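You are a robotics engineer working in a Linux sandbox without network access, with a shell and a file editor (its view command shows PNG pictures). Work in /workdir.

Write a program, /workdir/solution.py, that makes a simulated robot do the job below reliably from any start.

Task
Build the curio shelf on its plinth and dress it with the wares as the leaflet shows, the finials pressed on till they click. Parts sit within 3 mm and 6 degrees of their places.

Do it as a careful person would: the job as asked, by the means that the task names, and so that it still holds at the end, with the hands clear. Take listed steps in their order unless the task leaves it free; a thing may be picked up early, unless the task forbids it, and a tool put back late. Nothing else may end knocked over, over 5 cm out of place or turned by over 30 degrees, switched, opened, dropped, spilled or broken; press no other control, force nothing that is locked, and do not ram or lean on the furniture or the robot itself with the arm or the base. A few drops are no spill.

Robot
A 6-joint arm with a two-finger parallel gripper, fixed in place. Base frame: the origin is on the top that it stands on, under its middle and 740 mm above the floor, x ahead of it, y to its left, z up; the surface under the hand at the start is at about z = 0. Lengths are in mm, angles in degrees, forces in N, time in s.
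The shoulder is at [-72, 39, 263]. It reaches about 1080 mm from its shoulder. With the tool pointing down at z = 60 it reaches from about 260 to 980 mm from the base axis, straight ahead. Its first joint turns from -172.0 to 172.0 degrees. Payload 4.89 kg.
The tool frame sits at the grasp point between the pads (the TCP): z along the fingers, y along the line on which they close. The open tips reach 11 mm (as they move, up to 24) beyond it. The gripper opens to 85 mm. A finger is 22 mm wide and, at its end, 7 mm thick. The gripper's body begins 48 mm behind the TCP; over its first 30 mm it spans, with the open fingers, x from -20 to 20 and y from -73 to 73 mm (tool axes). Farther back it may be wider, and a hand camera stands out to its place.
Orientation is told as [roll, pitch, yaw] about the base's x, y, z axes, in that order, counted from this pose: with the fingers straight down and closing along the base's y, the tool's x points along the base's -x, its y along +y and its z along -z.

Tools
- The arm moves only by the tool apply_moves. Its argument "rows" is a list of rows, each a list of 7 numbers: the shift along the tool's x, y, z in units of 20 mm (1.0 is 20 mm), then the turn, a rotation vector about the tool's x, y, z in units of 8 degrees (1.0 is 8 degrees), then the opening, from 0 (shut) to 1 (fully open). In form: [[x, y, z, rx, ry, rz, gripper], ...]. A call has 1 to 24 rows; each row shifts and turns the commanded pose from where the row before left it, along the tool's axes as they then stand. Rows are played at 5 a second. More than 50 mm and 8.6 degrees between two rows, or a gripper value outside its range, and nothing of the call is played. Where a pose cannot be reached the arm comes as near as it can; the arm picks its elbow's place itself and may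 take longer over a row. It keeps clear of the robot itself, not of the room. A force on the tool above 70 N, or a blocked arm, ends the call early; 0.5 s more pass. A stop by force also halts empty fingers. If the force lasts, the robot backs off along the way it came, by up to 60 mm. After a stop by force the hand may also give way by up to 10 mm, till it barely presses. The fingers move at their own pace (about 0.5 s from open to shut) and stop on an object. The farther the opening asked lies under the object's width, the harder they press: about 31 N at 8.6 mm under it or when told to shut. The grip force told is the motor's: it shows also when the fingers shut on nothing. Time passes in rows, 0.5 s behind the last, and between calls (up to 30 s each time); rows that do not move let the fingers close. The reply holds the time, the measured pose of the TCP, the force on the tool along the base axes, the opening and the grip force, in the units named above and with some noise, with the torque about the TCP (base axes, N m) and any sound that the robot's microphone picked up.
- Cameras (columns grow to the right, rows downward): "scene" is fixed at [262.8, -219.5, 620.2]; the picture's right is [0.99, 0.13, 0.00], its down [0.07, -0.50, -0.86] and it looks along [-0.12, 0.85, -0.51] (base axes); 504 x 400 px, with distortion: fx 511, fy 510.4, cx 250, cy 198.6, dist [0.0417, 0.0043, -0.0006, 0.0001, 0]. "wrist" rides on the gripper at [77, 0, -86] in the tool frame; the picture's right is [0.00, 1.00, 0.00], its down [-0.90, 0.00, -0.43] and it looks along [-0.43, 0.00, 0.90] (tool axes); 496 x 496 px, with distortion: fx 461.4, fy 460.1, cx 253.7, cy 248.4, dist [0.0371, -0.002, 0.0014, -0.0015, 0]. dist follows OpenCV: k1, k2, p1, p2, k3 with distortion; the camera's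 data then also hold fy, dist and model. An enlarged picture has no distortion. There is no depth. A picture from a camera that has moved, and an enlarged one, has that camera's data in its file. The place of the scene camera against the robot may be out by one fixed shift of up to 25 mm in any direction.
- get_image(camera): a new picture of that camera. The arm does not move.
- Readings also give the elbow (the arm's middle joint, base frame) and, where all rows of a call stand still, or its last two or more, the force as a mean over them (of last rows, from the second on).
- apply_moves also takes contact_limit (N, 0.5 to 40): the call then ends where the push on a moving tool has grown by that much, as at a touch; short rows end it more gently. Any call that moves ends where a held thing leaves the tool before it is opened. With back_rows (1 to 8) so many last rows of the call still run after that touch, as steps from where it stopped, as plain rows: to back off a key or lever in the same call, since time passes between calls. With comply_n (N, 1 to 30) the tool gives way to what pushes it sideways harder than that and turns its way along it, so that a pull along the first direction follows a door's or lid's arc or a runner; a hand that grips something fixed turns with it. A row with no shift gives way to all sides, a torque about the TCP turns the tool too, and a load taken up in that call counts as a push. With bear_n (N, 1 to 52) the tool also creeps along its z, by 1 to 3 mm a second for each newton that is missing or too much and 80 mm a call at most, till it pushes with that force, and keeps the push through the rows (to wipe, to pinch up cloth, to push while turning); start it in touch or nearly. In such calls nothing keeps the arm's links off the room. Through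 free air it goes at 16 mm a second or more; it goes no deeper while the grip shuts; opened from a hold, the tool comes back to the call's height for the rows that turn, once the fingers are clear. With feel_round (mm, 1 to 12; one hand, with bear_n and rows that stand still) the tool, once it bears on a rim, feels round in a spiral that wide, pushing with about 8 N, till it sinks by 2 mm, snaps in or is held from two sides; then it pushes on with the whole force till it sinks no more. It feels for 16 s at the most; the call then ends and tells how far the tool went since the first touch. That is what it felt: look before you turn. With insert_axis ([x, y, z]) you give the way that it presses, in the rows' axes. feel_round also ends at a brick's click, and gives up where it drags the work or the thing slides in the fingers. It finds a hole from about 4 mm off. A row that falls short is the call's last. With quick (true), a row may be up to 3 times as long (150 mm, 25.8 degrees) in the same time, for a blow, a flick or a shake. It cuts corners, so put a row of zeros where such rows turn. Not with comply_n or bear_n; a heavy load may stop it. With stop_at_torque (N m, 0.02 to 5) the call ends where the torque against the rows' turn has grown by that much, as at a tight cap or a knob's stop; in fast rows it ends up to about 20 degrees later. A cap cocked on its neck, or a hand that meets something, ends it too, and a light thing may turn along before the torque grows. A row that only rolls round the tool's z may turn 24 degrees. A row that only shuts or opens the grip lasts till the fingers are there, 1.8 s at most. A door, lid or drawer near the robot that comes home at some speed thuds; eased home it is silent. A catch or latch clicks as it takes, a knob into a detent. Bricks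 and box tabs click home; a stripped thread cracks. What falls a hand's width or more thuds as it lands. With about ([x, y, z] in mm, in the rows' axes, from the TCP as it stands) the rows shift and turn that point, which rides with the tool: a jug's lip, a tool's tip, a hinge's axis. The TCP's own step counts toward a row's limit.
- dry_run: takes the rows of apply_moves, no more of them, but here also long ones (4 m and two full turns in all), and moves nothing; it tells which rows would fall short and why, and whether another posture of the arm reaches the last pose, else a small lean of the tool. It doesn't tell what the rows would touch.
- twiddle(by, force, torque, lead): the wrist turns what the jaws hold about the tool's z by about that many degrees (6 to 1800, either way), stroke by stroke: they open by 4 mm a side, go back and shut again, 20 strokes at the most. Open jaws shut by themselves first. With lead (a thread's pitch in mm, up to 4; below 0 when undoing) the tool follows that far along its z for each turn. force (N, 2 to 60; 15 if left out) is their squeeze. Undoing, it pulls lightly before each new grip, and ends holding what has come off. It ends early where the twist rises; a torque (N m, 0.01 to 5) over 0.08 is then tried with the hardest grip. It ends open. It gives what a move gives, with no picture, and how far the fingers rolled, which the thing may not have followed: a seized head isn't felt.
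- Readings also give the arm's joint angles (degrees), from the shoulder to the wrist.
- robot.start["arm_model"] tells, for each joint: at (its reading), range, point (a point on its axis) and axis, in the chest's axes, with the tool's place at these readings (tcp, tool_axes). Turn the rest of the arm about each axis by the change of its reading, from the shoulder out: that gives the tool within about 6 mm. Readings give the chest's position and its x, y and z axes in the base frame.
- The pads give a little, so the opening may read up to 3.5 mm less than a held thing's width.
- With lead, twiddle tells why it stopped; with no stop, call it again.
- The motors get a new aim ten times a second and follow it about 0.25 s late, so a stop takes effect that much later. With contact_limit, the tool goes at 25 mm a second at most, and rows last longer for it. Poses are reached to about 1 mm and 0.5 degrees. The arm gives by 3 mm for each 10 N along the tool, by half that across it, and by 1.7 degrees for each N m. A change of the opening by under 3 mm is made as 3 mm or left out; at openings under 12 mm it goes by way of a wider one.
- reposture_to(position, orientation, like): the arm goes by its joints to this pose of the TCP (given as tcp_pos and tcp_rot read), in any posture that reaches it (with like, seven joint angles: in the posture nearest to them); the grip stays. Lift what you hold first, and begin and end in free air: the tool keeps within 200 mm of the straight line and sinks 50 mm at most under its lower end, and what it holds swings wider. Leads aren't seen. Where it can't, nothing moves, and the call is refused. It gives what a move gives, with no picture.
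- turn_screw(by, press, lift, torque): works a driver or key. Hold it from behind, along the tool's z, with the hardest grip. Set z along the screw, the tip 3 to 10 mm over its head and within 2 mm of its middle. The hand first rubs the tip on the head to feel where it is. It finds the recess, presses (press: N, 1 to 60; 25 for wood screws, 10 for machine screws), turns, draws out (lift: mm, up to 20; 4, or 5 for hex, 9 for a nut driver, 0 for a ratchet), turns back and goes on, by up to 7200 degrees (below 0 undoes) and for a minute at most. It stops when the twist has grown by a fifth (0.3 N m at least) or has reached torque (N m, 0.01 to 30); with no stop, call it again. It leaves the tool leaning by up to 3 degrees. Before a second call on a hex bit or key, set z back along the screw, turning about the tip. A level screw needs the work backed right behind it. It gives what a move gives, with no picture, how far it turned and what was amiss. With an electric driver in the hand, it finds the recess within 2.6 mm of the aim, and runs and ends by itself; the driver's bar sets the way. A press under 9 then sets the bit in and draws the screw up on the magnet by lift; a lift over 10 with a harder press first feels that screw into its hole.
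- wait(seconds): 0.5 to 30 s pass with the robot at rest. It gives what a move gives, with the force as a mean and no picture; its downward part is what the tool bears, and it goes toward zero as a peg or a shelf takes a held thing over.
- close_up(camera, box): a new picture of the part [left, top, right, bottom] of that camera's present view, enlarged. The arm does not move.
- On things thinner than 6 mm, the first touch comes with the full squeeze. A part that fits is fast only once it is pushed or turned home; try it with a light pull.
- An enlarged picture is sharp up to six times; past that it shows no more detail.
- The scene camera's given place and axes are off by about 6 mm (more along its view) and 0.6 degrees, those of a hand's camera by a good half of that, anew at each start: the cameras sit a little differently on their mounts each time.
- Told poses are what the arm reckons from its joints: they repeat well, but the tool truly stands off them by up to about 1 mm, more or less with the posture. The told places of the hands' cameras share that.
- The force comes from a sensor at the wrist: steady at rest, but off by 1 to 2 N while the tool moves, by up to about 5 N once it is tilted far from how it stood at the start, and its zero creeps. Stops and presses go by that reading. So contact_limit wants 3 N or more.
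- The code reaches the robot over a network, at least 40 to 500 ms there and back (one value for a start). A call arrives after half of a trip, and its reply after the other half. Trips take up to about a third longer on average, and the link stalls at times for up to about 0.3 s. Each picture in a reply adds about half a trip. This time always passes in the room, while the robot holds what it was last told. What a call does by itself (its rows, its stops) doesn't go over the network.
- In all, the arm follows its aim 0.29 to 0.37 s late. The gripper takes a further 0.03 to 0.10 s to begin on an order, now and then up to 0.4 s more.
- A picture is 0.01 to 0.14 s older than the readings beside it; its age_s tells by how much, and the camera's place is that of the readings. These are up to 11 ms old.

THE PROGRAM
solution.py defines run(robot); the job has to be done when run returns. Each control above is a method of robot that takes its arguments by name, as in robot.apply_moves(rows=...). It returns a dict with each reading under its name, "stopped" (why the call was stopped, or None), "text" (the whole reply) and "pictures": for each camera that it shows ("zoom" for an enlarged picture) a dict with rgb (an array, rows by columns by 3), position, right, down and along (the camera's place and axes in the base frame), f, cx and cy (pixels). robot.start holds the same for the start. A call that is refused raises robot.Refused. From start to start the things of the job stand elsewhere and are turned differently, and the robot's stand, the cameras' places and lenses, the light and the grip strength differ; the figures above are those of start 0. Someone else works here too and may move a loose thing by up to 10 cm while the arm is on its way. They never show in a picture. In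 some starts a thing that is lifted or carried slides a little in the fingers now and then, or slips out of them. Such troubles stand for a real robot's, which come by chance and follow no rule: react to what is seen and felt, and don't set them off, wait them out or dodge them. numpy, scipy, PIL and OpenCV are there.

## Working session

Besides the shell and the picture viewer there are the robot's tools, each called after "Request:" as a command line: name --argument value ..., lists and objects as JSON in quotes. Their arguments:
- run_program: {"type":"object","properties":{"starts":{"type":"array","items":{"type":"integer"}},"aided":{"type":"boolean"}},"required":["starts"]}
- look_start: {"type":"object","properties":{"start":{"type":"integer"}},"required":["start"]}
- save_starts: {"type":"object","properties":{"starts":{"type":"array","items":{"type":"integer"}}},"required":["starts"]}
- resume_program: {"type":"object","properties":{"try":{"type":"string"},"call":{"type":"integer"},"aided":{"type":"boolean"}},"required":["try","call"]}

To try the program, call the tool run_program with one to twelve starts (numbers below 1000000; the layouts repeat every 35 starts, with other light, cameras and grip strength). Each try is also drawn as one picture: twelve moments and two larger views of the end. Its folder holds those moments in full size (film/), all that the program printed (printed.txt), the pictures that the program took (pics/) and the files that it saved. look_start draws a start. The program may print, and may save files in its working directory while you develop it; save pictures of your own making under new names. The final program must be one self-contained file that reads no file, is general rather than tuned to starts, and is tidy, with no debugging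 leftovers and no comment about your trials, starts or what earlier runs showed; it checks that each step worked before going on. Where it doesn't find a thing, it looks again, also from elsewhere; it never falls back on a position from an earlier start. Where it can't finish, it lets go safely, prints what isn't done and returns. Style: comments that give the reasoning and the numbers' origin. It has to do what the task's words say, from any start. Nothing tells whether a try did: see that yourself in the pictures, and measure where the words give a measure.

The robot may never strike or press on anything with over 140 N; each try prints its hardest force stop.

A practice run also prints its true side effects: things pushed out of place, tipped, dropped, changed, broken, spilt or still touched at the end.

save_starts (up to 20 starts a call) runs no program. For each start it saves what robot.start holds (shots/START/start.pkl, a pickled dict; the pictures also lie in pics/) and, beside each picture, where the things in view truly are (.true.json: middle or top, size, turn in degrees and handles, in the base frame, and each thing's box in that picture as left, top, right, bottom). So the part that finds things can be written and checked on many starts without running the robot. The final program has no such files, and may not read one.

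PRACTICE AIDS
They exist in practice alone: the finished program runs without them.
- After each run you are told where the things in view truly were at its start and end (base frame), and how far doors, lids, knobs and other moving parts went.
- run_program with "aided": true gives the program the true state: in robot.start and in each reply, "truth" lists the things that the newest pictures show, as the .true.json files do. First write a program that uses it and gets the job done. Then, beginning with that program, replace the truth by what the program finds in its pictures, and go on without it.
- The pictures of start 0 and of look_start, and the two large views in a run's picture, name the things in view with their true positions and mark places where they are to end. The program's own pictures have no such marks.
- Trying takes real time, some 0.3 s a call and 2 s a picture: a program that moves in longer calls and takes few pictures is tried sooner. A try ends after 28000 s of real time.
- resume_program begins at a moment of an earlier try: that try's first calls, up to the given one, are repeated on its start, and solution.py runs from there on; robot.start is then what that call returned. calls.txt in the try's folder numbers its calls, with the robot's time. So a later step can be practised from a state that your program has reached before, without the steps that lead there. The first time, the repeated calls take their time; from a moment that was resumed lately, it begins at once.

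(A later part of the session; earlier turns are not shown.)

```bash
cd /workdir/dev; cat b_vision.py
```

```text
# ------------------------------------------------------------------------------------------------
# Pictures
# ------------------------------------------------------------------------------------------------

# The hand camera in the tool frame; its axes are the picture's right, its down and its view.
MOUNT = pose((76.8, 0, -86.1), np.array([[0, 1, 0], [-0.9028, 0, -0.43], [-0.43, 0, 0.9028]]).T)
PICTURE, FOCAL = 496, 461       # its size and focal length in pixels


def ramp(value, zero, one):
    return np.clip((value - zero) / (one - zero), 0, 1)


def finger_reach(gap):
    """How far the tips stand beyond the TCP: they swing on 57 mm links, from 24 to 11 mm."""
    return 24 - 57.15 + np.sqrt(57.15 ** 2 - (gap / 2 - 6) ** 2)


def finger_solids(gap):
    """Pad, its backing and the links of either finger, in the tool frame."""
    tip, y = finger_reach(gap), gap / 2
    one = [block((-11, 11), (y, y + 7.5), (tip - 38, tip)),
           block((-8, 8), (y + 7, y + 14), (tip - 42, tip - 6)),
           np.vstack([block((-20, 20), (y - 1, y + 30), (tip - 38, tip - 55)),
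                      block((-20, 20), (5, 70), (-80,))])]
    return one + [solid * (1, -1, 1) for solid in one]


class View:
    """A hand camera picture without distortion, with the colours of the kit marked in it."""

    def __init__(self, picture, gap, optics):
        self.optics = optics
        f = picture["f"]
        self.K = np.array([[f, 0, picture["cx"]], [0, picture.get("fy", f), picture["cy"]],
                           [0, 0, 1]])
        u, _, vt = np.linalg.svd(np.array([picture[k] for k in ("right", "down", "along")]).T)
        self.told = pose(picture["position"], u @ vt)
        self.tool = self.told @ inverse(MOUNT)
        rgb = np.asarray(picture["rgb"], np.float32)
        self.size = rgb.shape[1::-1]
        self.usable = np.ones(rgb.shape[:2], np.float32)
        if "dist" in picture:
            maps = cv2.initUndistortRectifyMap(self.K, np.asarray(picture["dist"], float), None,
                                               self.K, self.size, cv2.CV_32FC1)
            rgb = cv2.remap(rgb, *maps, cv2.INTER_CUBIC, borderMode=cv2.BORDER_REPLICATE)
            self.usable = cv2.remap(self.usable, *maps, cv2.INTER_NEAREST)
        self.rgb = np.clip(rgb, 0, 255).astype(np.uint8)
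        self.fingers = self.silhouette([carry(self.tool, s) for s in finger_solids(gap)])
        # Until the mount is calibrated the fingers may show up to 5 mm off.
        margin = int(f / 110 * (1.5 if optics.calibrated else 5))
        self.usable *= 1 - cv2.dilate(self.fingers, np.ones((2 * margin + 1,) * 2, np.uint8))
        self._cache = {}

    @property
    def camera(self):
        return self.told @ self.optics.mount_error

    def project(self, points, camera=None):
        """Pixels and depths of points in the base frame."""
        local = carry(inverse(self.camera if camera is None else camera), points)
        depth = np.maximum(local[:, 2], 1.0)
        return (local[:, :2] / depth[:, None]) * np.diag(self.K)[:2] + self.K[:2, 2], depth

    def silhouette(self, solids):
        mask = np.zeros(self.size[::-1], np.uint8)
        for solid in solids:
            pixels, depth = self.project(solid)
            if (depth > 5).sum() > 2:
                outline = cv2.convexHull(np.round(pixels[depth > 5] * 8).astype(np.int32))
                cv2.fillConvexPoly(mask, outline, 1, shift=3)
        return mask

    def apart_from(self, things):
        """1 for the pixels that show none of these (shape, pose) pairs, else 0."""
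        covered = self.silhouette([carry(T, s) for shape, T in things for s in shape.solids])
        return 1 - cv2.dilate(covered, np.ones((5, 5), np.uint8))

    @staticmethod
    def sample(image, pixels):
        p = np.asarray(pixels, np.float32).reshape(len(pixels), -1, 2)
        values = cv2.remap(image, p[..., 0], p[..., 1], cv2.INTER_LINEAR)
        return values.reshape(pixels.shape[:-1] + image.shape[2:])

    def level(self, image, z, corner, cell, cells):
        """The image as it lies on the level plane at z, on a grid of cells from a corner."""
        plane = np.array([[cell, 0, corner[0]], [0, cell, corner[1]], [0, 0, z], [0, 0, 1]])
        H = self.K @ (inverse(self.camera) @ plane)[:3]
        ahead = np.add.outer(H[2, 1] * np.arange(cells), H[2, 0] * np.arange(cells)) + H[2, 2] > 0
        flags = cv2.INTER_LINEAR | cv2.WARP_INVERSE_MAP
        return cv2.warpPerspective(image, H, (cells, cells), flags=flags) * ahead

    def chroma(self):
        """log(R/G), log(G/B) and log G. The 8 counts added keep grain in the dark from showing."""
        logs = np.log(cv2.GaussianBlur(self.rgb.astype(np.float32), (0, 0), 0.9) + 8)
        return logs[..., 0] - logs[..., 1], logs[..., 1] - logs[..., 2], logs[..., 1]

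    def shading(self):
        """The picture on a square-root scale, where edges in light and in shade count alike."""
        return cv2.GaussianBlur(np.sqrt(self.rgb.astype(np.float32) + 4), (0, 0), 0.7)

    def mask(self, colour):
        """How well each pixel matches a colour, from 0 to 1."""
        if not self._cache:
            red, yellow, light = self.chroma()
            # The table takes out the colour cast: it stands (0.14, 0.27) off grey, at hue 62.
            red, yellow = red - self.optics.table[0] + 0.14, yellow - self.optics.table[1] + 0.27
            hue, strength = np.degrees(np.arctan2(yellow, red)), np.hypot(red, yellow)
            redder = red - 0.14 - 0.35 * (yellow - 0.27)
            table = (ramp(np.abs(redder), 0.10, 0.05) * ramp(yellow, 0.08, 0.15)
                     * ramp(yellow, 0.62, 0.5))
            sure = table > 0.9
            bright = light - (np.median(light[sure]) if sure.sum() > 3000 else np.log(160))
            masks = dict(
                table=table * ramp(bright, -1.2, -0.9),
                wood=ramp(redder, 0.05, 0.12) * ramp(hue, 2, 9) * ramp(hue, 60, 52),
                red=ramp(np.abs(hue), 18, 11) * ramp(strength, 0.1, 0.25),
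                blue=ramp(np.abs(hue + 115), 50, 35) * ramp(strength, 0.08, 0.16),
                celadon=ramp(np.abs((hue - 150 + 180) % 360 - 180), 55, 40)
                * ramp(strength, 0.07, 0.14),
                white=ramp(strength, 0.15, 0.09) * ramp(bright, -0.9, -0.6),
                brass=ramp(np.abs(hue - 76), 18, 12) * ramp(strength, 0.48, 0.62),
                dark=ramp(bright, -0.55, -0.75) * ramp(strength, 0.22, 0.15))
            # Printed paper is white with marks all over it; walls are white too, but plain.
            marks = ramp(cv2.blur(light, (9, 9)) - light, 0.05, 0.12) * self.usable
            masks["print"] = (ramp(cv2.GaussianBlur(marks, (0, 0), 14), 0.03, 0.07) * (1 - table)
                              * ramp(cv2.GaussianBlur(masks["white"], (0, 0), 14), 0.25, 0.4))
            self._cache = {k: (m * 255).astype(np.uint8) for k, m in masks.items()}
        return self._cache[colour].astype(np.float32) / 255 * self.usable


class Optics:
    """What is learnt about the hand camera in a run: its mount's error and the table's colour."""

    def __init__(self):
        self.mount_error = np.eye(4)
        self.calibrated = False
        self.table = (0.14, 0.29)

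    def learn_table(self, views, spot):
        """The table's is the commonest colour within 250 mm of a spot in the middle of the work."""
        patch = spot + block(*[np.arange(-250, 251, 6)] * 2, (0,))
        samples = []
        for view in views:
            pixels = view.project(patch)[0]
            colours = view.sample(np.dstack(view.chroma()[:2]), pixels)
            samples.append(colours[view.sample(view.usable, pixels) > 0.99])
        samples = np.vstack(samples)
        self.table = np.median(samples, axis=0)
        for _ in range(5):
            nearest = np.argsort(np.linalg.norm(samples - self.table, axis=1))[:len(samples) // 2]
            self.table = np.median(samples[nearest], axis=0)


# ------------------------------------------------------------------------------------------------
# Fitting shapes to pictures
# ------------------------------------------------------------------------------------------------

# support: the share of the visible edges that the pictures show where the model has them;
# fill: the share of the body that has its colour; seen: the length of visible edge, in mm.
Fit = namedtuple("Fit", "pose support fill seen")

EDGE_CONTRAST = 0.22    # least step of the shading per pixel; grain and wood figure stay under it


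def visible_edges(view, shape, T, others):
    """Indices of the shape's edge points that show in the view, and which are on its outline."""
    eye = carry(inverse(T), view.camera[:3, 3])
    to_eye = unit(eye - shape.point)
    facing1, facing2 = (to_eye * shape.face1).sum(1), (to_eye * shape.face2).sum(1)
    outline = (facing1 > 0) != (facing2 > 0)
    inner = (shape.kind != SMOOTH) & (np.minimum(facing1, facing2) > 0.04)
    index = np.flatnonzero(outline | inner)
    if len(index):
        index = index[view.sample(view.usable, view.project(carry(T, shape.point[index]))[0]) > 0.99]
    if len(index):
        index = index[~shape.hides(shape.point[index], eye, -0.2)]
    for other, U in others:
        if len(index):
            eye = carry(inverse(U), view.camera[:3, 3])
            points = carry(inverse(U) @ T, shape.point[index])
            # Started 1.5 mm towards the eye, a ray doesn't count what the part merely touches.
            index = index[~other.hides(points + 1.5 * unit(eye - points), eye, 0.2)]
    return index, outline[index]


class EdgeSearch:
    """The steps of shading found across each of a shape's visible edges in one view."""

    def __init__(self, view, shape, T, others, reach):
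        self.view = view
        index, outline = visible_edges(view, shape, T, others)
        self.points = shape.point[index]
        if not len(index):
            return
        self.pixels, depth = view.project(carry(T, self.points))
        step = view.project(carry(T, self.points + shape.step[index]))[0] - self.pixels
        inward = view.project(carry(T, self.points + shape.inward[index]))[0] - self.pixels
        self.scale = view.K[0, 0] / depth                                   # pixels per mm
        self.length = np.linalg.norm(step, axis=1) / self.scale
        along = unit(step)
        self.normals = along[:, ::-1] * (1, -1)
        self.normals *= np.where((self.normals * inward).sum(1) > 0, -1, 1)[:, None]

        half = int(np.clip(reach * np.median(self.scale), 3, 60)) + 3
        self.offsets = np.arange(-half, half + 1.0)
        lines = self.pixels[:, None] + self.offsets[:, None] * self.normals[:, None]
        shading = view.shading()
        profile = sum(view.sample(shading, lines + k * along[:, None]) for k in (-1.5, 0, 1.5)) / 3
        change = np.linalg.norm(np.gradient(profile, axis=1), axis=2)
        # The part's side of an edge can't be table, nor can the other side of a crease. Glaze
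        # mirrors the table at a grazing angle, so the test is made 2 mm in.
        table, inset = view.mask("table"), np.maximum(2 * self.scale, 2)[:, None] * self.normals
        change_ok = 1 - view.sample(table, lines - inset[:, None])
        crease = ~outline & (shape.kind[index] == CREASE)
        change_ok[crease] *= 1 - view.sample(table, lines + inset[:, None] / 2)[crease]
        before, after = np.roll(change, 1, axis=1), np.roll(change, -1, axis=1)
        peak = (change >= before) & (change > after) & (change > EDGE_CONTRAST) & (change_ok > 0.3)
        peak &= view.sample(view.usable, lines) > 0.99
        peak[:, :2] = peak[:, -2:] = False
        self.strength = peak * np.sqrt(np.minimum(change, 2.0)) * change_ok
        self.places = self.offsets + 0.5 * (before - after) / np.minimum(
            before - 2 * change + after, -1e-6) * peak

    def misses(self, T, camera=None):
        """How many pixels each step lies from the model's edge at pose T."""
        moved = self.view.project(carry(T, self.points), camera)[0] - self.pixels
        return self.places - (moved * self.normals).sum(1)[:, None]

    def best(self, T, spread):
        """For each edge point the likeliest step within about spread mm: its place and weight."""
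        width = np.maximum(spread * self.scale, 0.8)[:, None]
        likely = self.strength / (1 + (self.misses(T) / width) ** 2) ** 2
        rows, pick = np.arange(len(likely)), likely.argmax(1)
        weight = likely[rows, pick] * self.length / np.maximum(width[:, 0], 1) ** 2
        return self.places[rows, pick], weight

    def residuals(self, T, places, camera=None):
        moved = self.view.project(carry(T, self.points), camera)[0] - self.pixels
        return (moved * self.normals).sum(1) - places

    def supported(self, T):
        """The length of edge with a step within 0.6 mm (1.3 pixels at least) of it."""
        close = np.abs(self.misses(T)) < np.maximum(0.6 * self.scale, 1.3)[:, None]
        return self.length[(close & (self.strength > 0)).any(1)].sum()


def linearised(function, count):
    """The value and the derivatives, at zero, of a function of count numbers."""
    now = function(np.zeros(count))
    return now, np.column_stack([(function(0.01 * e) - now) / 0.01 for e in np.eye(count)])


def newton_step(residuals, count):
    now, jacobian = linearised(residuals, count)
    return -np.linalg.lstsq(jacobian, now, rcond=None)[0]


def coarse_fit(searches, start, whiten, reach):
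    """The pose that lays the most edge on steps of shading, from a grid round start.

    A plain descent would settle on whatever edges lie nearest, such as those of a slot behind.
    """
    rates = [linearised(lambda change: s.residuals(nudged(start, change), 0), 6)[1] for s in searches]
    in_mm = np.vstack([r / s.scale[:, None] for r, s in zip(rates, searches)])
    # The grid runs along the three changes that the freedom allows and the pictures show most.
    shown, ways = eigh(in_mm.T @ in_mm / len(in_mm), whiten.T @ whiten)
    shown, ways = np.sqrt(np.maximum(shown[3:], 1e-9)), ways[:, 3:]
    spacing = max(0.5, reach / 13, 0.7 / max(np.median(s.scale) for s in searches))
    counts = (np.minimum(2.5 * shown, 0.8 * reach) / spacing).astype(int)
    grid = np.array(list(itertools.product(*(range(-n, n + 1) for n in counts)))) * spacing / shown
    score = -1.5 * (grid ** 2).sum(1)
    for s, rate in zip(searches, rates):
        every = slice(None, None, len(rate) // 150 + 1)
        width = np.maximum(1.2 * spacing * s.scale[every], 1.2)[:, None, None]
        near = np.exp(-0.5 * ((s.places[every, None] - s.offsets[:, None]) / width) ** 2)
        evidence = (near * np.minimum(s.strength[every, None], 0.8)).max(2)
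        evidence *= s.length[every, None] * every.step
        columns = np.clip((grid @ (rate[every] @ ways).T - s.offsets[0]).round(), 0, len(s.offsets) - 1)
        score += evidence[np.arange(len(evidence)), columns.astype(int)].sum(1)
    return nudged(start, ways @ grid[score.argmax()]), spacing


def search_edges(views, shape, T, others, reach):
    searches = [EdgeSearch(view, shape, T, others, reach) for view in views]
    return [s for s in searches if len(s.points)]


def colour_fill(views, shape, T, others=()):
    """The share of the shape's body, as far as it is in sight, that has its colour."""
    right = total = 0.0
    points = carry(T, shape.core)
    for view in views:
        pixels = view.project(points)[0]
        seen = view.sample(view.usable, pixels)
        for other, U in others:
            seen *= ~other.hides(carry(inverse(U), points), carry(inverse(U), view.camera[:3, 3]), 0)
        right += view.sample(view.mask(shape.colour), pixels) @ seen
        total += seen.sum()
    return right / max(total, 1)


def fit(views, shape, start, freedom, others=(), reach=4.0):
    """Fits the shape's edges to the views, from a pose that is up to reach mm off.

    freedom tells how far the pose may stray from start along and about its own axes, as six
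    standard deviations or as a 6 x 6 matrix that whitens the change. others are (shape, pose)
    pairs that may hide it.
    """
    whiten = np.diag(1 / np.asarray(freedom, float)) if np.ndim(freedom) == 1 else freedom
    searches = search_edges(views, shape, start, others, 1.2 * reach)
    if not searches:
        return Fit(start, 0.0, 0.0, 0.0)
    T, spacing = coarse_fit(searches, start, whiten, reach)
    for spreads in ([2 * spacing, 1.3 * spacing], [0.5, 0.3, 0.2]):
        searches = search_edges(views, shape, T, others, 1.5 * spreads[0] + 0.5)
        if not searches:
            return Fit(start, 0.0, 0.0, 0.0)
        for spread in np.repeat(spreads, 2):
            picks = [s.best(T, spread) for s in searches]

            def residuals(change):
                U = nudged(T, change)
                # Neighbouring points err together, so 10 mm of edge count as one measurement.
                edges = [s.residuals(U, places) * np.sqrt(weight / 10)
                         for s, (places, weight) in zip(searches, picks)]
                return np.concatenate(edges + [whiten @ difference(start, U)])
            T = nudged(T, newton_step(residuals, 6))
    seen = sum(s.length.sum() for s in searches)
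    support = sum(s.supported(T) for s in searches) / max(seen, 1)
    dbgfit(views,shape,start,whiten,others,reach,T)
    return Fit(T, support, colour_fill(views, shape, T, others), seen)


def on_level(T, height=0.5, lean=0.15, slide=50, spin=30):
    """The freedom of a thing that rests on a level top: it may only slide and turn about z."""
    freedom = np.array([slide, slide, height, lean, lean, spin])
    return np.diag(1 / freedom) @ np.kron(np.eye(2), T[:3, :3])


def in_fingers(shape, grip, slide):
    """The freedom of a held part: it can slide and turn in the pads' plane, and hardly otherwise."""
    R, p = grip[:3, :3], grip[:3, 3]
    to_tool = np.block([[R, np.radians(np.cross(p, R.T).T)], [np.zeros((3, 3)), R]])
    # Being round, the teapot can also twist about its own axis.
    twist = np.diag([1, 1, 1, 1, 1, 0.15 if shape is TEAPOT else 1])
    return np.diag(1 / np.array([slide, 0.8, slide, 0.8, 1.3 * slide, 0.8])) @ to_tool @ twist


def track(view, shape, T, freedom, others, rivals=()):
    """Fits a shape that should be at pose T; freedom(slide) tells how it may have moved.

    Some changes hardly show, such as the distance of a cup seen from above. So a large one is
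    believed only if it fits clearly better than a small one. rivals are poses still farther off.
    """
    best = fit([view], shape, T, freedom(1), others, 2.5)
    for starts, enough in (([T], 0.88), (rivals, 0.78)):
        if len(starts) and best.support < enough:
            far = max((fit([view], shape, U, freedom(6), others, 10) for U in starts),
                      key=lambda found: found.support * min(found.seen, best.seen / 2))
            best = far if far.support > best.support + 0.1 else best
    return best


def calibrate(optics, views, shape, T, others):
    """Finds the error of the camera's mount, and the pose of a shape that all the views show."""
    poses = [fit([view], shape, T, on_level(T, 3, 0.3), others, 7.0).pose for view in views]
    searches = [(s, s.best(U, 0.3)) for view, U in zip(views, poses)
                for s in search_edges([view], shape, U, others, 1.0)]
    start = flat(T)
    for spread in (None, None, None, 1.0, 0.6, 0.4, 0.3):
        if spread:
            searches = [(s, s.best(T, spread)) for s, _ in searches]

        def residuals(change):
            U, error = nudged(T, change[:6]), nudged(optics.mount_error, change[6:])
            edges = [s.residuals(U, places, s.view.told @ error) * np.sqrt(weight / 10)
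                     for s, (places, weight) in searches]
            # The mount is said to be off by some 3.5 mm and 0.35 degrees.
            mount = difference(np.eye(4), error) / (3, 3, 3, 0.3, 0.3, 0.3)
            return np.concatenate(edges + [mount, on_level(start, 0.3, 0.05) @ difference(start, U)])
        change = newton_step(residuals, 12)
        T, optics.mount_error = nudged(T, change[:6]), nudged(optics.mount_error, change[6:])
    optics.calibrated = True
    return T


def candidates(views, shape, rest, centre, radius, count, yaws, others):
    """Likely poses within radius of centre, for a shape that rests as in the pose rest.

    Three level slices of the shape are slid over maps of where the views have its colour at
    those heights; its colour in a band round a slice counts against a place.
    """
    cell = 2.0 if shape.radius < 200 else 5.0
    corners = carry(rest, shape.corners)
    reach = int((np.hypot(*corners[:, :2].T).max() + 10) / cell) + 1
    cells = 2 * (int(radius / cell) + reach) + 1
    corner = np.asarray(centre[:2]) - cell * (cells // 2)
    grid = np.mgrid[-reach:reach + 1, -reach:reach + 1][::-1].reshape(2, -1).T * cell
    low, high = corners[:, 2].min(), min(corners[:, 2].max(), 90 + rest[2, 3])
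    masks = [np.array([v.mask(shape.colour), v.mask("table"), v.usable]) * v.apart_from(others)
             for v in views]
    layers = []
    for z in low + (high - low) * np.array([0.2, 0.5, 0.8]):
        own, table, seen = sum(np.array([v.level(m, z, corner, cell, cells) for m in three])
                               for v, three in zip(views, masks))
        # Table seen through a place rules it out; another colour may only stand before it.
        occupied = own / (own + 3 * table + 0.4 * np.maximum(seen - own - table, 0) + 0.02)
        points = carry(inverse(rest), np.column_stack([grid, np.full(len(grid), z)]))
        inside = (shape.depth(points) > 0).reshape(2 * reach + 1, -1)
        if inside.any():
            away = distance_transform_edt(~inside) * cell
            band = (away > cell) & (away < 5 + 2 * cell)
            layers.append((occupied.astype(np.float32), inside, band))
    inside_area, band_area = (sum(layer[k].sum() for layer in layers) for k in (1, 2))
    best, best_yaw = -1.0, 0.0
    for yaw in yaws:
        spin = cv2.getRotationMatrix2D((reach, reach), -float(yaw), 1)
        score = 0
        for occupied, inside, band in layers:
            kernel = (inside / inside_area - 0.7 * band / band_area).astype(np.float32)
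            score += cv2.matchTemplate(occupied, cv2.warpAffine(kernel, spin, kernel.shape),
                                       cv2.TM_CCORR)
        best_yaw, best = np.where(score > best, yaw, best_yaw), np.maximum(score, best)
    found = []
    while len(found) < count and best.max() > 0.25:
        row, column = np.unravel_index(best.argmax(), best.shape)
        x, y = corner + cell * (np.array([column, row]) + reach)
        found.append(shift(x, y, 0) @ turn(Z, best_yaw[row, column]) @ rest)
        cv2.circle(best, (int(column), int(row)), int(max(12, 0.4 * shape.radius) / cell), -1, -1)
    return found
```

```bash
cd /workdir/dev; cat c_arm.py
```

```text
# ------------------------------------------------------------------------------------------------
# The arm: reach, clearance, routes and moves
# ------------------------------------------------------------------------------------------------

# Link sizes as robot.start["arm_model"] gives them.
WAIST = np.array([60.0, 0, 263])        # on the first joint's axis, at the shoulder's height
UPPER_ARM, FOREARM, WRIST_LINK, SIDE_STEP, HAND = 425, 392, 100, 134, 242
FULL_STRETCH = 811                      # shoulder to the forearm's end with the elbow bent by 14
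POST = np.array([-82, -142, 598])       # the top of a post on the robot's stand
STAND = Shape("dark", [block((-180, 180), (-200, 200), (0, 125))])     # with the 20 mm it keeps off
FULL_GAP = 85


def hand_pose(position, yaw, lean=0.0):
    """Fingers down, the camera facing along yaw. A lean below 0 tips the fingers that way too."""
    return pose(position) @ turn(Z, yaw) @ turn(Y, lean) @ pose(axes=np.diag([-1.0, 1, -1]))


def raised(T, height):
    return shift(0, 0, height) @ T


def arm_axes(waist, pitch):
    """Unit vectors: outward, to the arm's left, and along the short wrist link."""
    out = np.array([np.cos(waist), np.sin(waist), 0])
    return out, np.array([-out[1], out[0], 0]), out * np.cos(pitch) - Z * np.sin(pitch)


def posture(T):
    """Waist angle, wrist's reach, TCP height, and the wrist's pitch, swing and roll (radians).

    Blending these gives moves that swing round the robot and never wind the last joint past its end.
    """
    x, z = T[:3, 0], T[:3, 2]
    wrist = T[:3, 3] - HAND * z - WAIST
    waist = np.arctan2(wrist[1], wrist[0]) - np.arcsin(min(1, SIDE_STEP / np.hypot(*wrist[:2])))
    out, left, _ = arm_axes(waist, 0)
    link = unit(np.cross(z, left))
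    return np.array([waist, wrist @ out, T[2, 3], np.arctan2(-link[2], link @ out),
                     np.arccos(z @ left), np.arctan2(np.cross(x, link) @ z, -link @ x)])


def from_posture(u):
    """The pose for a posture, drawn in as far as the arm's length demands."""
    waist, reach, height, pitch, swing, roll = u
    out, left, link = arm_axes(waist, pitch)
    z = left * np.cos(swing) + np.cross(left, link) * np.sin(swing)
    x = -link * np.cos(roll) - np.cross(z, link) * np.sin(roll)
    rise = height - HAND * z[2] - WRIST_LINK * link[2] - WAIST[2]
    reach = min(reach, np.sqrt(max(FULL_STRETCH ** 2 - rise ** 2, 0)) + WRIST_LINK * link @ out)
    position = WAIST + reach * out + SIDE_STEP * left + HAND * z
    return pose((*position[:2], height), np.column_stack([x, np.cross(z, x), z]))


def arm_at(T):
    """Rows of centre and radius that cover the arm up to the gripper, and the pose's slack.

    The slack tells how far, in mm or degrees, T lies within the nearest of the arm's limits.
    """
    waist, reach, _, pitch, swing, roll = posture(T)
    out, left, link = arm_axes(waist, pitch)
    wrist = T[:3, 3] - HAND * T[:3, 2]
    end = wrist - WRIST_LINK * link - SIDE_STEP * left
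    stretch = np.linalg.norm(end - WAIST)
    slack = min(stretch - 165, FULL_STRETCH + 1 - stretch, (end - WAIST) @ out - 60,
                168 - abs(np.degrees(roll)), 72 - abs(np.degrees(swing) - 90))
    if slack < 0:
        return None, slack
    lift = np.arctan2(end[2] - WAIST[2], (end - WAIST) @ out) + np.arccos(
        (stretch ** 2 + UPPER_ARM ** 2 - FOREARM ** 2) / (2 * stretch * UPPER_ARM))
    elbow = WAIST + UPPER_ARM * (out * np.cos(lift) + Z * np.sin(lift))
    upper_arm = np.linspace(WAIST, elbow, 8) + 138 * left
    forearm = np.linspace(elbow, end, 12) + 7 * left
    # The arm refuses to bring its forearm nearer to the post, or its hand nearer to the post or
    # to its own links, than dry runs tell here.
    post = np.linspace(POST * (1, 1, 0), POST, 16)
    hand = carry(T, [(0, 0, 0), (0, 0, -HAND), (0, 0, -120), (80, 0, -100)])
    slack = min(slack, cdist(forearm, post).min() - 102, cdist(hand, post).min() - 105,
                cdist(hand, upper_arm).min() - 150, cdist(hand, forearm).min() - 85)
    corner = end + SIDE_STEP * left
    links = [(upper_arm[3:], 65), (forearm, 52),
             (np.linspace(end - 20 * left, corner, 5), 50),
             (np.linspace(corner - 25 * link, wrist, 4), 50),
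             (np.linspace(wrist - 25 * T[:3, 2], wrist + 110 * T[:3, 2], 5), 47)]
    return np.vstack([np.column_stack([centres, np.full(len(centres), radius)])
                      for centres, radius in links]), slack


@functools.cache
def hand_skin(gap):
    """Points all over the gripper, in the tool frame; closest together on the fingertips."""
    rest = [block((-20, 20), (-38, 38), (-48, -80)), turned((38, -76), (38, -140)),
            block((60, 102), (-17, 17), (-77, -128)),       # the camera,
            block((30, 70), (-17, 17), (-100, -135)),       # its bracket
            block((-57, -35), (-17, 17), (-82, -135))]      # and the gripper's plug
    solids = finger_solids(gap) + rest
    return np.vstack([surface_points(s, 4 if s[:, 2].max() > 0 else 9) for s in solids])


def clearance(points, things):
    """The least distance of points (or spheres, with a radius added) to (shape, pose) pairs."""
    radii = points[:, 3] if points.shape[1] > 3 else np.zeros(len(points))
    least = 40.0
    for shape, T in things:
        local = carry(inverse(T), points[:, :3])
        near = np.maximum(shape.low - local, local - shape.high).max(1) < radii + least
        if near.any():
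            least = min(least, (-shape.depth(local[near]) - radii[near]).min())
    return least


def hand_clearance(poses, gap, things, load=np.zeros((0, 3))):
    """The least room for arm, hand and a load's points at these poses; -inf if out of reach."""
    spheres, slacks = zip(*map(arm_at, poses))
    if min(slacks) < 0:
        return -np.inf
    skin = np.vstack([hand_skin(round(gap)), load])
    # The arm's outline is known less well than the hand's, so it keeps 8 mm more.
    return min(clearance(np.vstack(spheres) + (0, 0, 0, 8), things),
               clearance(np.vstack([carry(T, skin) for T in poses]), things))


def line(A, B, step, turn_step=7.0):
    """Poses from A (left out) straight to B, at most step mm and turn_step degrees apart."""
    change = difference(A, B)
    count = int(max(np.linalg.norm(change[:3]) / step, np.linalg.norm(change[3:]) / turn_step)) + 1
    return [nudged(A, change * (i + 1) / count) for i in range(count)]


def sweep(A, B, step):
    """Like line, but blending the postures."""
    a, b = posture(A), posture(B)
    count = 1
    while True:
        poses = [from_posture(u) for u in np.linspace(a, b, count + 1)]
        changes = np.array([difference(P, Q) for P, Q in zip(poses, poses[1:])])
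        excess = max(np.linalg.norm(changes[:, :3], axis=1).max() / step,
                     np.linalg.norm(changes[:, 3:], axis=1).max() / 8.2)
        if excess <= 1:
            return poses[1:]
        count = int(count * excess) + 1


def ways_up(T):
    """Ways to rise from T, for each mm of height: plumb, along the fingers, outward and inward."""
    out = unit((T[:3, 3] - WAIST) * (1, 1, 0))
    return Z, -T[:3, 2] / max(-T[2, 2], 0.5), Z + 0.6 * out, Z - 0.6 * out


def routes(start, goal, room, room_aloft):
    """Yields the upper corners of clear ways up from start, across and down to goal, plainest first.

    room tells the least room along a list of poses. Each way is as low as leaves 18 mm across.
    """
    ends = start, goal
    needed = [min(room([T]), 7) - 1 for T in ends]
    for choice in sorted(itertools.product(range(4), repeat=2), key=sum):
        for height in min(start[2, 3], goal[2, 3]) + np.arange(0, 450, 25):
            tops = [from_posture(posture(shift(*max(0, height - T[2, 3]) * ways_up(T)[i]) @ T))
                    for T, i in zip(ends, choice)]
            if room_aloft(sweep(*tops, 14)) > 18:
                if all(room(line(T, top, 12)) > least for T, top, least in zip(ends, tops, needed)):
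                    yield tops
                break


class Arm:
    """Moves the hand and takes pictures. aim is the commanded pose, tool the measured one."""

    def __init__(self, robot):
        self.robot, self.optics = robot, Optics()
        self.opening, self.offset, self.clicks = FULL_GAP, np.zeros(3), 0
        self.note(robot.start)
        # The TCP readings and the hand camera's told place differ by a small fixed shift.
        self.offset = self.look().tool[:3, 3] - self.tool[:3, 3]
        self.note(robot.start)
        self.aim = self.tool

    def note(self, reply):
        roll, pitch, yaw = reply["tcp_rot"]
        self.tool = (pose(reply["tcp_pos"] + self.offset) @ turn(Z, yaw) @ turn(Y, pitch)
                     @ turn(X, roll) @ hand_pose((0, 0, 0), 0))
        self.gap, self.text = reply["finger_gap"], reply["text"]
        self.force = np.array(reply.get("mean force", reply["ft_force"]))
        self.clicks += "snap" in str(reply.get("heard"))

    def rows(self, poses):
        changes = [difference(A, B) for A, B in zip([self.aim] + poses, poses)]
        return [[*map(float, c / (20, 20, 20, 8, 8, 8)), float(self.opening / FULL_GAP)]
                for c in changes]

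    def reaches(self, poses):
        """Whether the arm can go straight from one of these poses to the next, by a dry run."""
        try:
            return "fall short" not in self.robot.dry_run(rows=self.rows(poses))["text"]
        except self.robot.Refused:      # too long to be tried at once; the move itself will tell
            return True

    def play(self, poses, **options):
        """Goes through the poses, a row each. Returns why it stopped short, or None."""
        for first in range(0, len(poses), 24):
            chunk = poses[first:first + 24]
            reply = self.robot.apply_moves(rows=self.rows(chunk), **options)
            self.note(reply)
            stop = reply["stopped"] or ("out of reach" if "out of reach" in self.text else None)
            self.aim = self.tool if stop else chunk[-1]
            if stop:
                return stop
        # Rows are relative, so small errors in the aim would add up. In free air the hand rests
        # within 0.7 mm of the true aim: move the reckoning halfway there.
        if np.linalg.norm(self.force) < 3:
            self.aim = nudged(self.aim, 0.5 * difference(self.aim, self.tool))
        return None

    def set_fingers(self, opening):
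        self.opening = float(np.clip(opening, 0, FULL_GAP))
        return self.play([self.aim] * 3)

    def look(self, shape=None, T=None):
        """A hand camera picture; enlarged round a shape at pose T, if that is small in it."""
        reply = None
        if shape is not None:
            local = carry(inverse(self.tool @ MOUNT) @ T, shape.corners)
            pixels = local[:, :2] / np.maximum(local[:, 2:], 20) * FOCAL + PICTURE / 2
            low, high = np.clip([pixels.min(0), pixels.max(0)], 0, PICTURE)
            # Keep 15 mm of the surroundings in the picture; past 4 times there is no more to gain.
            half = max((high - low).max() / 2 + 15 * FOCAL / max(local[:, 2].mean(), 20), PICTURE / 8)
            if half < 0.42 * PICTURE:
                x, y = np.clip((low + high) / 2, half, PICTURE - half)
                box = [int(v) for v in (x - half, y - half, x + half, y + half)]
                reply = self.robot.close_up(camera="wrist", box=box)["pictures"]["zoom"]
        if reply is None:
            reply = self.robot.get_image(camera="wrist")["pictures"]["wrist"]
        return View(reply, self.gap, self.optics)


def look_pose(point, yaw, distance, lean=0.0):
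    """The hand's pose that has point in the middle of the picture, at that distance."""
    T = hand_pose((0, 0, 0), yaw, lean)
    return pose(point - carry(T @ MOUNT, distance * Z)) @ T
```

```bash
cd /workdir/dev; cat d_world.py
```

```text
# ------------------------------------------------------------------------------------------------
# The kit, and finding it on the table
# ------------------------------------------------------------------------------------------------

class Trouble(Exception):
    """A step can't go on as planned."""


class Part:
    """A part of the kit: where it is (None while unknown), and its place in the plinth's frame."""

    def __init__(self, name, shape, x=0, z=0):
        self.name, self.shape, self.place = name, shape, shift(x, 0, z)
        self.pose = self.last_seen = None
        self.stand = None       # an upright's place in the rack
        self.done = False

    def lose(self):
        self.last_seen, self.pose, self.done = carry(self.pose, self.shape.middle), None, False


def leaflet_steps():
    """The parts in the leaflet's order; x runs to the right as one faces the name plate."""
    return [Part("left medium upright", MEDIUM, -120, 22),
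            Part("middle medium upright", MEDIUM, 0, 22),
            Part("tallest upright", TALLEST, 120, 22),
            Part("red cup", RED_CUP, -60, 22 - RECESS_DEPTH),
            Part("vase", VASE, 62, 22 - RECESS_DEPTH),
            Part("long board", LONG_BOARD, -48, 82),
            Part("tall upright", TALL, -92, 92),
            Part("white cup", WHITE_CUP, -44, 92 - RECESS_DEPTH),
            Part("lower short upright", SHORT, 24, 92),
            Part("short board", SHORT_BOARD, 73, 132),
            Part("upper short upright", SHORT, 52, 142),
            Part("blue cup", BLUE_CUP, 88, 142 - RECESS_DEPTH),
            Part("top board", TOP_BOARD, -20, 182),
            Part("left finial", FINIAL, -20 - PIN_X, 192),
            Part("right finial", FINIAL, -20 + PIN_X, 192),
            Part("teapot", TEAPOT, -20, 192 - RECESS_DEPTH),
            Part("lid", LID, -20, 192 - RECESS_DEPTH + LID_SEAT)]


GOOD_MERIT = 0.38
SAG = 12        # about as far as a part may slide down between the pads at once


def merit(found):
    """One number for a fit. True ones reach 0.6 to 0.95; look-alikes mostly stay under 0.45."""
    return found.support * min(1, found.fill / 0.75) * min(1, found.seen / 40)


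def both_ways(shape, T):
    """T, and T turned end for end: a rough outline says little about which way round a thing lies."""
    middle = pose(carry(T, shape.middle))
    return [T] if is_spun(shape, T) else [T, middle @ turn(Z, 180) @ inverse(middle) @ T]


def rival_poses(shape, T):
    """Poses that a distant picture can't tell from T."""
    if shape is TEAPOT:
        return [T @ turn(Z, yaw) for yaw in range(0, 360, 24)]
    return both_ways(shape, T)


def search(views, shape, rest, centre, radius, others, count=4):
    """Fits of a shape that rests on the table within radius of centre, the best first."""
    yaws = [0] if is_spun(shape, rest) else np.arange(0, 360, np.clip(500 / shape.radius, 3, 30))
    # The leaflet hides all behind it, so only its foot marks its place clearly.
    probe = LEAFLET_FOOT if shape is LEAFLET else shape
    fits = [fit(views, shape, U, on_level(U, 0.3, 0.1), others, 5 + shape.radius / 20)
            for T in candidates(views, probe, rest, centre, radius, count, yaws, others)
            for U in both_ways(probe, T)]
    fits.sort(key=merit, reverse=True)
    middles = [carry(f.pose, shape.middle) for f in fits]
    return [f for i, f in enumerate(fits)
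            if all(np.linalg.norm(middles[i] - m) > 12 for m in middles[:i])]


class Clutter:
    """Whatever else stands about, as a map of cells that are taken up to one height."""

    CELL, CORNER, CELLS = 5, np.array([-1300, -1300]), 520

    def __init__(self, taken, height):
        self.away = distance_transform_edt(~taken) * self.CELL if taken.any() else taken + 1e3
        self.low, self.high = np.r_[self.CORNER, 0], np.r_[-self.CORNER, height]

    def depth(self, points):
        cells = ((points[:, :2] - self.CORNER) / self.CELL).round().astype(int)
        column, row = np.clip(cells, 0, self.CELLS - 1).T
        return -np.maximum(self.away[row, column], points[:, 2] - self.high[2])

    @classmethod
    def level(cls, views, images, z):
        return sum(view.level(image, z, cls.CORNER, cls.CELL, cls.CELLS)
                   for view, image in zip(views, images))

    @classmethod
    def table_outline(cls, views):
        """The corners of the rectangle round the table top."""
        table = cls.level(views, [v.mask("table") for v in views], 0) > 0.6
        table = cv2.morphologyEx(table.astype(np.uint8), cv2.MORPH_OPEN, np.ones((7, 7)))
        outline = max(cv2.findContours(table, cv2.RETR_EXTERNAL, cv2.CHAIN_APPROX_SIMPLE)[0],
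                      key=cv2.contourArea)
        return cv2.boxPoints(cv2.minAreaRect(outline)) * cls.CELL + cls.CORNER

    @classmethod
    def mapped(cls, views, known, outline):
        """Maps of unknown things. A cell is free from the height at which table shows through it."""
        unknown = [v.usable * v.apart_from(known) for v in views]
        table = [v.mask("table") * u for v, u in zip(views, unknown)]
        on_table = cv2.fillConvexPoly(np.zeros((cls.CELLS,) * 2, np.uint8),
                                      ((outline - cls.CORNER) / cls.CELL).astype(np.int32), 1)
        taken = (cls.level(views, unknown, 0) > 0.9) & (cv2.erode(on_table, np.ones((7, 7))) > 0)
        maps = []
        for z, height in ((0, 35), (30, 70), (65, 110)):
            taken &= cls.level(views, table, z) < 0.4
            taken = cv2.morphologyEx(taken.astype(np.uint8), cv2.MORPH_OPEN, np.ones((3, 3))) > 0
            maps.append((cls(taken, height), np.eye(4)))
        return maps


def walls(outline):
    """The robot stands at a free corner of the table; walls run along the edges far from it."""
    wall = Shape("white", [block((10, 300), (-1500, 1500), (0, 1500))])
    for a, b in zip(outline, np.roll(outline, -1, axis=0)):
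        foot = a - unit(b - a) * (a @ unit(b - a))
        if np.linalg.norm(foot) > 550:
            yield wall, shift(*foot, 0) @ turn(Z, heading(foot))


class Bench:
    """What is known of the table, and the moves and looks that keep it up to date."""

    def __init__(self, arm):
        self.arm, self.parts = arm, leaflet_steps()
        self.plinth = Part("plinth", PLINTH)
        self.rack = Part("rack", RACK)
        self.leaflet = Part("leaflet", LEAFLET)
        self.fixed, self.clutter, self.outline = [(STAND, np.eye(4))], [], None
        self.held = self.grip = None        # the part in the hand, and its pose in the tool frame
        # The scene camera is aimed at the work.
        scene = arm.robot.start["pictures"]["scene"]
        eye, along = np.array(scene["position"]), np.array(scene["along"])
        self.bearing = heading(eye - along * eye[2] / along[2] - WAIST)

    def things(self, *without):
        if self.held:
            self.held.pose = self.arm.tool @ self.grip
        everything = [self.plinth, self.rack, self.leaflet] + self.parts
        return [(p.shape, p.pose) for p in everything if p.pose is not None and p not in without]

    def obstacles(self, *without):
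        return self.things(self.held, *without) + self.fixed + self.clutter

    def loose(self):
        """The parts that lie on the table."""
        return [p for p in self.parts if p.pose is not None and p is not self.held
                and carry(p.pose, p.shape.corners)[:, 2].min() < 4]

    # ---- Getting about

    def room(self, poses, more=()):
        """The least room for the hand as it is now, with its load, at these poses."""
        load = carry(self.grip, self.held.shape.skin) if self.held else np.zeros((0, 3))
        return hand_clearance(poses, self.arm.gap, self.obstacles() + list(more), load)

    def sight(self, part, T, tool):
        """The share of the part at pose T that other things leave in sight of the hand's camera."""
        points, eye = carry(T, part.shape.core[:40]), (tool @ MOUNT)[:3, 3]
        hidden = [shape.hides(carry(inverse(U), points), carry(inverse(U), eye), 0)
                  for shape, U in self.things(part)]
        return 1 - np.any(hidden, axis=0).mean()

    def way_to(self, goal, then=()):
        """A clear path to goal, from where the arm can go on to the poses then; or None."""
        # Any loose part may have been moved since it was seen, so cross above the tallest of them.
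        tallest = max((p.shape.high[2] for p in self.loose() if p.shape not in UPRIGHTS), default=10)
        sheet = Shape("dark", [block((-2e3, 2e3), (-2e3, 2e3), (-50, tallest - 8))]), np.eye(4)
        start, step = self.arm.aim, 30 if self.held else 45
        def room_aloft(poses):
            """A load may sag in the fingers on the way."""
            sagged = [raised(T, -SAG) for T in poses[::2]] if self.held else []
            return self.room(poses + sagged, [sheet])
        for A, B in routes(start, goal, self.room, room_aloft):
            across = sweep(A, B, step)
            if self.arm.reaches([A, *across[::-(len(across) // 8 + 1)][::-1], goal, *then]):
                # The arm lags by a third of a second: a still row stops it cutting a corner.
                legs = line(start, A, step), across, line(B, goal, step)
                return [T for leg in legs for T in leg + leg[-1:]]
            dbg('dry run fails')
        return None

    def follow(self, path, **options):
        """Plays a path and returns why it stopped short, or None. A lost load is a Trouble."""
        gap = self.arm.gap
        stop = self.arm.play(path, **options)
        if stop: dbg('stop',stop[:90],self.arm.tool[:3,3],self.arm.force,self.arm.gap)
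        if self.held and (self.arm.gap < gap - 4 or stop and "left" in stop):
            dbg('DROP',self.held.name,stop,self.arm.gap,(self.arm.tool@self.grip)[:3,3])
            part, self.held = self.held, None
            part.pose = self.arm.tool @ self.grip
            part.lose()
            raise Trouble(f"the {part.name} slipped out of the fingers")
        return stop

    def move(self, goal, step, **options):
        """Goes straight to goal, in rows of step mm, and settles there."""
        return self.follow(line(self.arm.aim, goal, step) + [goal], **options)

    def travel(self, goal, then=()):
        path = self.way_to(goal, then)
        if path is None:
            raise Trouble("there is no clear way for the arm")
        if self.follow(path):
            raise Trouble("the arm was stopped on its way")

    def face(self, point, distance, yaws=(0, 35, -35, 70, -70, 110, -110, 150, -150)):
        """Aims the camera at point, from the first of these directions (0 is outward) that is free."""
        outward = heading(point - WAIST)
        for further, lean, yaw in itertools.product((0, 80), (0, -15, 15, -30, 30), yaws):
            T = look_pose(point, outward + yaw, distance + further, lean)
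            if self.room([T]) > 20:
                path = self.way_to(T)
                if path and not self.follow(path):
                    return True
        return False

    # ---- Finding things

    def sweep_views(self, offsets, rings):
        """Pictures from high up, at these bearings from the work's, on (radius, lean) rings."""
        views = []
        for radius, lean in rings:
            # Right of -92 degrees the stand's post is in the forearm's way.
            bearings = np.unique(np.maximum(self.bearing + np.array(offsets), -92))
            if heading(self.arm.aim[:3, 3] - WAIST) > bearings.mean():
                bearings = bearings[::-1]
            for bearing in bearings:
                spot = carry(pose((*WAIST[:2], 430)) @ turn(Z, bearing), radius * X)
                T = hand_pose(spot, bearing, lean)
                path = self.way_to(T) if self.room([T]) > 20 else None
                if path and not self.follow(path):
                    views.append(self.arm.look())
        return views

    def first_sweep(self):
        return self.sweep_views((-50, -25, 0, 25, 50), ((500, 0), (430, 22)))

    def second_sweep(self):
        return self.sweep_views((-62, -37, -12, 12, 37, 62), ((680, 8), (480, 12)))

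    def inspect(self, part, T):
        """Takes a close picture of what seems to be the part at pose T, and fits it there."""
        if not self.face(carry(T, part.shape.middle), 220 + 0.5 * part.shape.radius):
            return Fit(T, 0.0, 0.0, 0.0)
        view = self.arm.look(part.shape, T)
        return max((fit([view], part.shape, U, on_level(U), self.things(part), 6)
                    for U in rival_poses(part.shape, T)), key=merit)

    def find(self, part, views, centre=None, radius=750, ways=None):
        """Looks for the part in the views, lying in so many ways. A close picture has to agree."""
        if centre is None:
            centre = carry(pose(WAIST) @ turn(Z, self.bearing), 600 * X)
        fits = [f for rest in rests(part.shape)[:ways]
                for f in search(views, part.shape, rest, centre, radius, self.things(part))]
        for found in sorted(fits, key=merit, reverse=True)[:3]:
            if merit(found) > 0.35:
                close = self.inspect(part, found.pose)
                dbg('find',part.name,found.pose[:2,3].round(),merit(found),'close',close.pose[:3,3],heading(close.pose[:3,0]),*close[1:])
                if merit(close) > GOOD_MERIT:
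                    part.pose = close.pose
                    return True
        return False

    def find_again(self, part):
        """Looks for a lost part round where it was last seen, from two sides, then all over."""
        if part.last_seen is not None:
            centre, views = part.last_seen * (1, 1, 0), []
            for yaws in ((0, 35, -35, 70, -70), (110, -110, 150, -150, 70, -70)):
                if self.face(centre, 430, yaws):
                    views.append(self.arm.look())
                    if self.find(part, views, centre, 220):
                        return
        views = []
        for sweep_table in (self.first_sweep, self.second_sweep):
            views += sweep_table()
            if self.find(part, views):
                return
        raise Trouble(f"the {part.name} is not to be seen")

    def find_kit(self, views):
        """Finds what hasn't been found yet, the large things first: they then mask the pictures."""
        centre = carry(pose(WAIST) @ turn(Z, self.bearing), 600 * X)
        for thing, shape in ((self.plinth, PLINTH), (self.leaflet, LEAFLET), (self.rack, FULL_RACK)):
            if thing.pose is None:
                fits = search(views, shape, np.eye(4), centre, 750, self.things(), 6)
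                dbg('find',shape.colour,[round(float(merit(f)),2) for f in fits[:3]])
                if not fits or merit(fits[0]) < 0.42:
                    return False
                thing.pose = fits[0].pose
        if not self.arm.optics.calibrated:
            self.fill_rack()
            self.study_plinth()
            for thing, shape in ((self.leaflet, LEAFLET), (self.rack, FULL_RACK)):
                T = flat(thing.pose)
                thing.pose = fit(views, shape, T, on_level(T, 0.1, 0.03), (), 8).pose
            self.fill_rack()
        for part in sorted(self.parts, key=lambda p: -p.shape.radius):
            if part.pose is None:
                self.find(part, views, ways=1)
        return all(p.pose is not None for p in self.parts)

    def fill_rack(self):
        uprights = [p for p in self.parts if p.shape in UPRIGHTS]
        for shape, T in zip(RACK_ORDER, RACK_PLACES):
            part = next(p for p in uprights if p.shape is shape)
            part.pose = part.stand = self.rack.pose @ T
            uprights.remove(part)

    def survey(self):
        """The first look round: the table and its walls, the kit, and what else stands there."""
        arm = self.arm
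        # An arm that starts beyond the post has to swing clear of it before it draws in.
        start = posture(arm.aim)
        if start[0] < np.radians(-105):
            arm.play(sweep(arm.aim, from_posture(np.r_[np.radians(-100), start[1:]]), 45))
        views = self.first_sweep()
        arm.optics.learn_table(views, carry(pose((*WAIST[:2], 0)) @ turn(Z, self.bearing), 450 * X))
        self.outline = Clutter.table_outline(views)
        self.fixed += walls(self.outline)
        dbg('table',self.outline.round().tolist(),[T[:2,3].round().tolist() for s,T in self.fixed[1:]])
        if not self.find_kit(views):
            views += self.second_sweep()
            self.find_kit(views)
        if not arm.optics.calibrated:
            raise Trouble("the plinth, the rack or the leaflet is not to be seen")
        self.clutter = Clutter.mapped(views, self.things(), self.outline)

    def study_plinth(self):
        """Looks at the plinth from all sides, to calibrate the camera and find the name plate."""
        T = self.plinth.pose
        along = heading(T[:3, 0]) - heading(T[:3, 3] - WAIST)
        yaws = sorted((along + k * 90 + 180) % 360 - 180 for k in range(4))
        views = [self.arm.look() for yaw, distance in zip(yaws, (300, 230, 300, 230))
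                 if self.face(carry(T, 22 * Z), distance, (yaw, yaw + 20, yaw - 20))]
        T = calibrate(self.arm.optics, views, PLINTH, T, self.things(self.plinth))

        def plate(U):
            """How much less red the pictures are where the plate would be: it is brass."""
            points = carry(U, NAME_PLATE)
            shown = [1 - v.sample(v.mask("wood"), v.project(points)[0]).mean() for v in views
                     if carry(inverse(U), v.camera[:3, 3])[1] < -90]
            return np.mean(shown) if shown else 0.5
        dbg('mount',difference(np.eye(4),self.arm.optics.mount_error),'plate',plate(T),plate(T@turn(Z,180)),len(views),'offset',self.arm.offset)
        T = max(T, T @ turn(Z, 180), key=plate)
        self.plinth.pose = fit(views, PLINTH, T, on_level(T), self.things(self.plinth), 2).pose

    def free_spots(self, part):
        """Bare places in easy reach where the part could be put down: roomy ones near it first."""
        scored, obstacles = [], self.obstacles(part)
        for bearing, radius in itertools.product(range(-60, 61, 4), range(380, 760, 30)):
            spot = carry(pose((*WAIST[:2], 0)) @ turn(Z, max(self.bearing + bearing, -80)), radius * X)
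            edge = cv2.pointPolygonTest(self.outline.astype(np.float32), spot[:2].tolist(), True)
            # Past 120 mm round the part even a leaning hand has no use for more room.
            room = min(edge, 80 + clearance(np.array([[*spot[:2], 5, 80 + part.shape.radius]]), obstacles))
            if room > 25 and edge > part.shape.radius + 40:
                scored.append((0.05 * np.linalg.norm(spot - part.pose[:3, 3]) - room, spot))
        spots = []
        for _, spot in sorted(scored, key=lambda pair: pair[0]):
            if all(np.linalg.norm(spot - other) > 80 for other in spots):
                spots.append(spot)
        return spots[:5]
```

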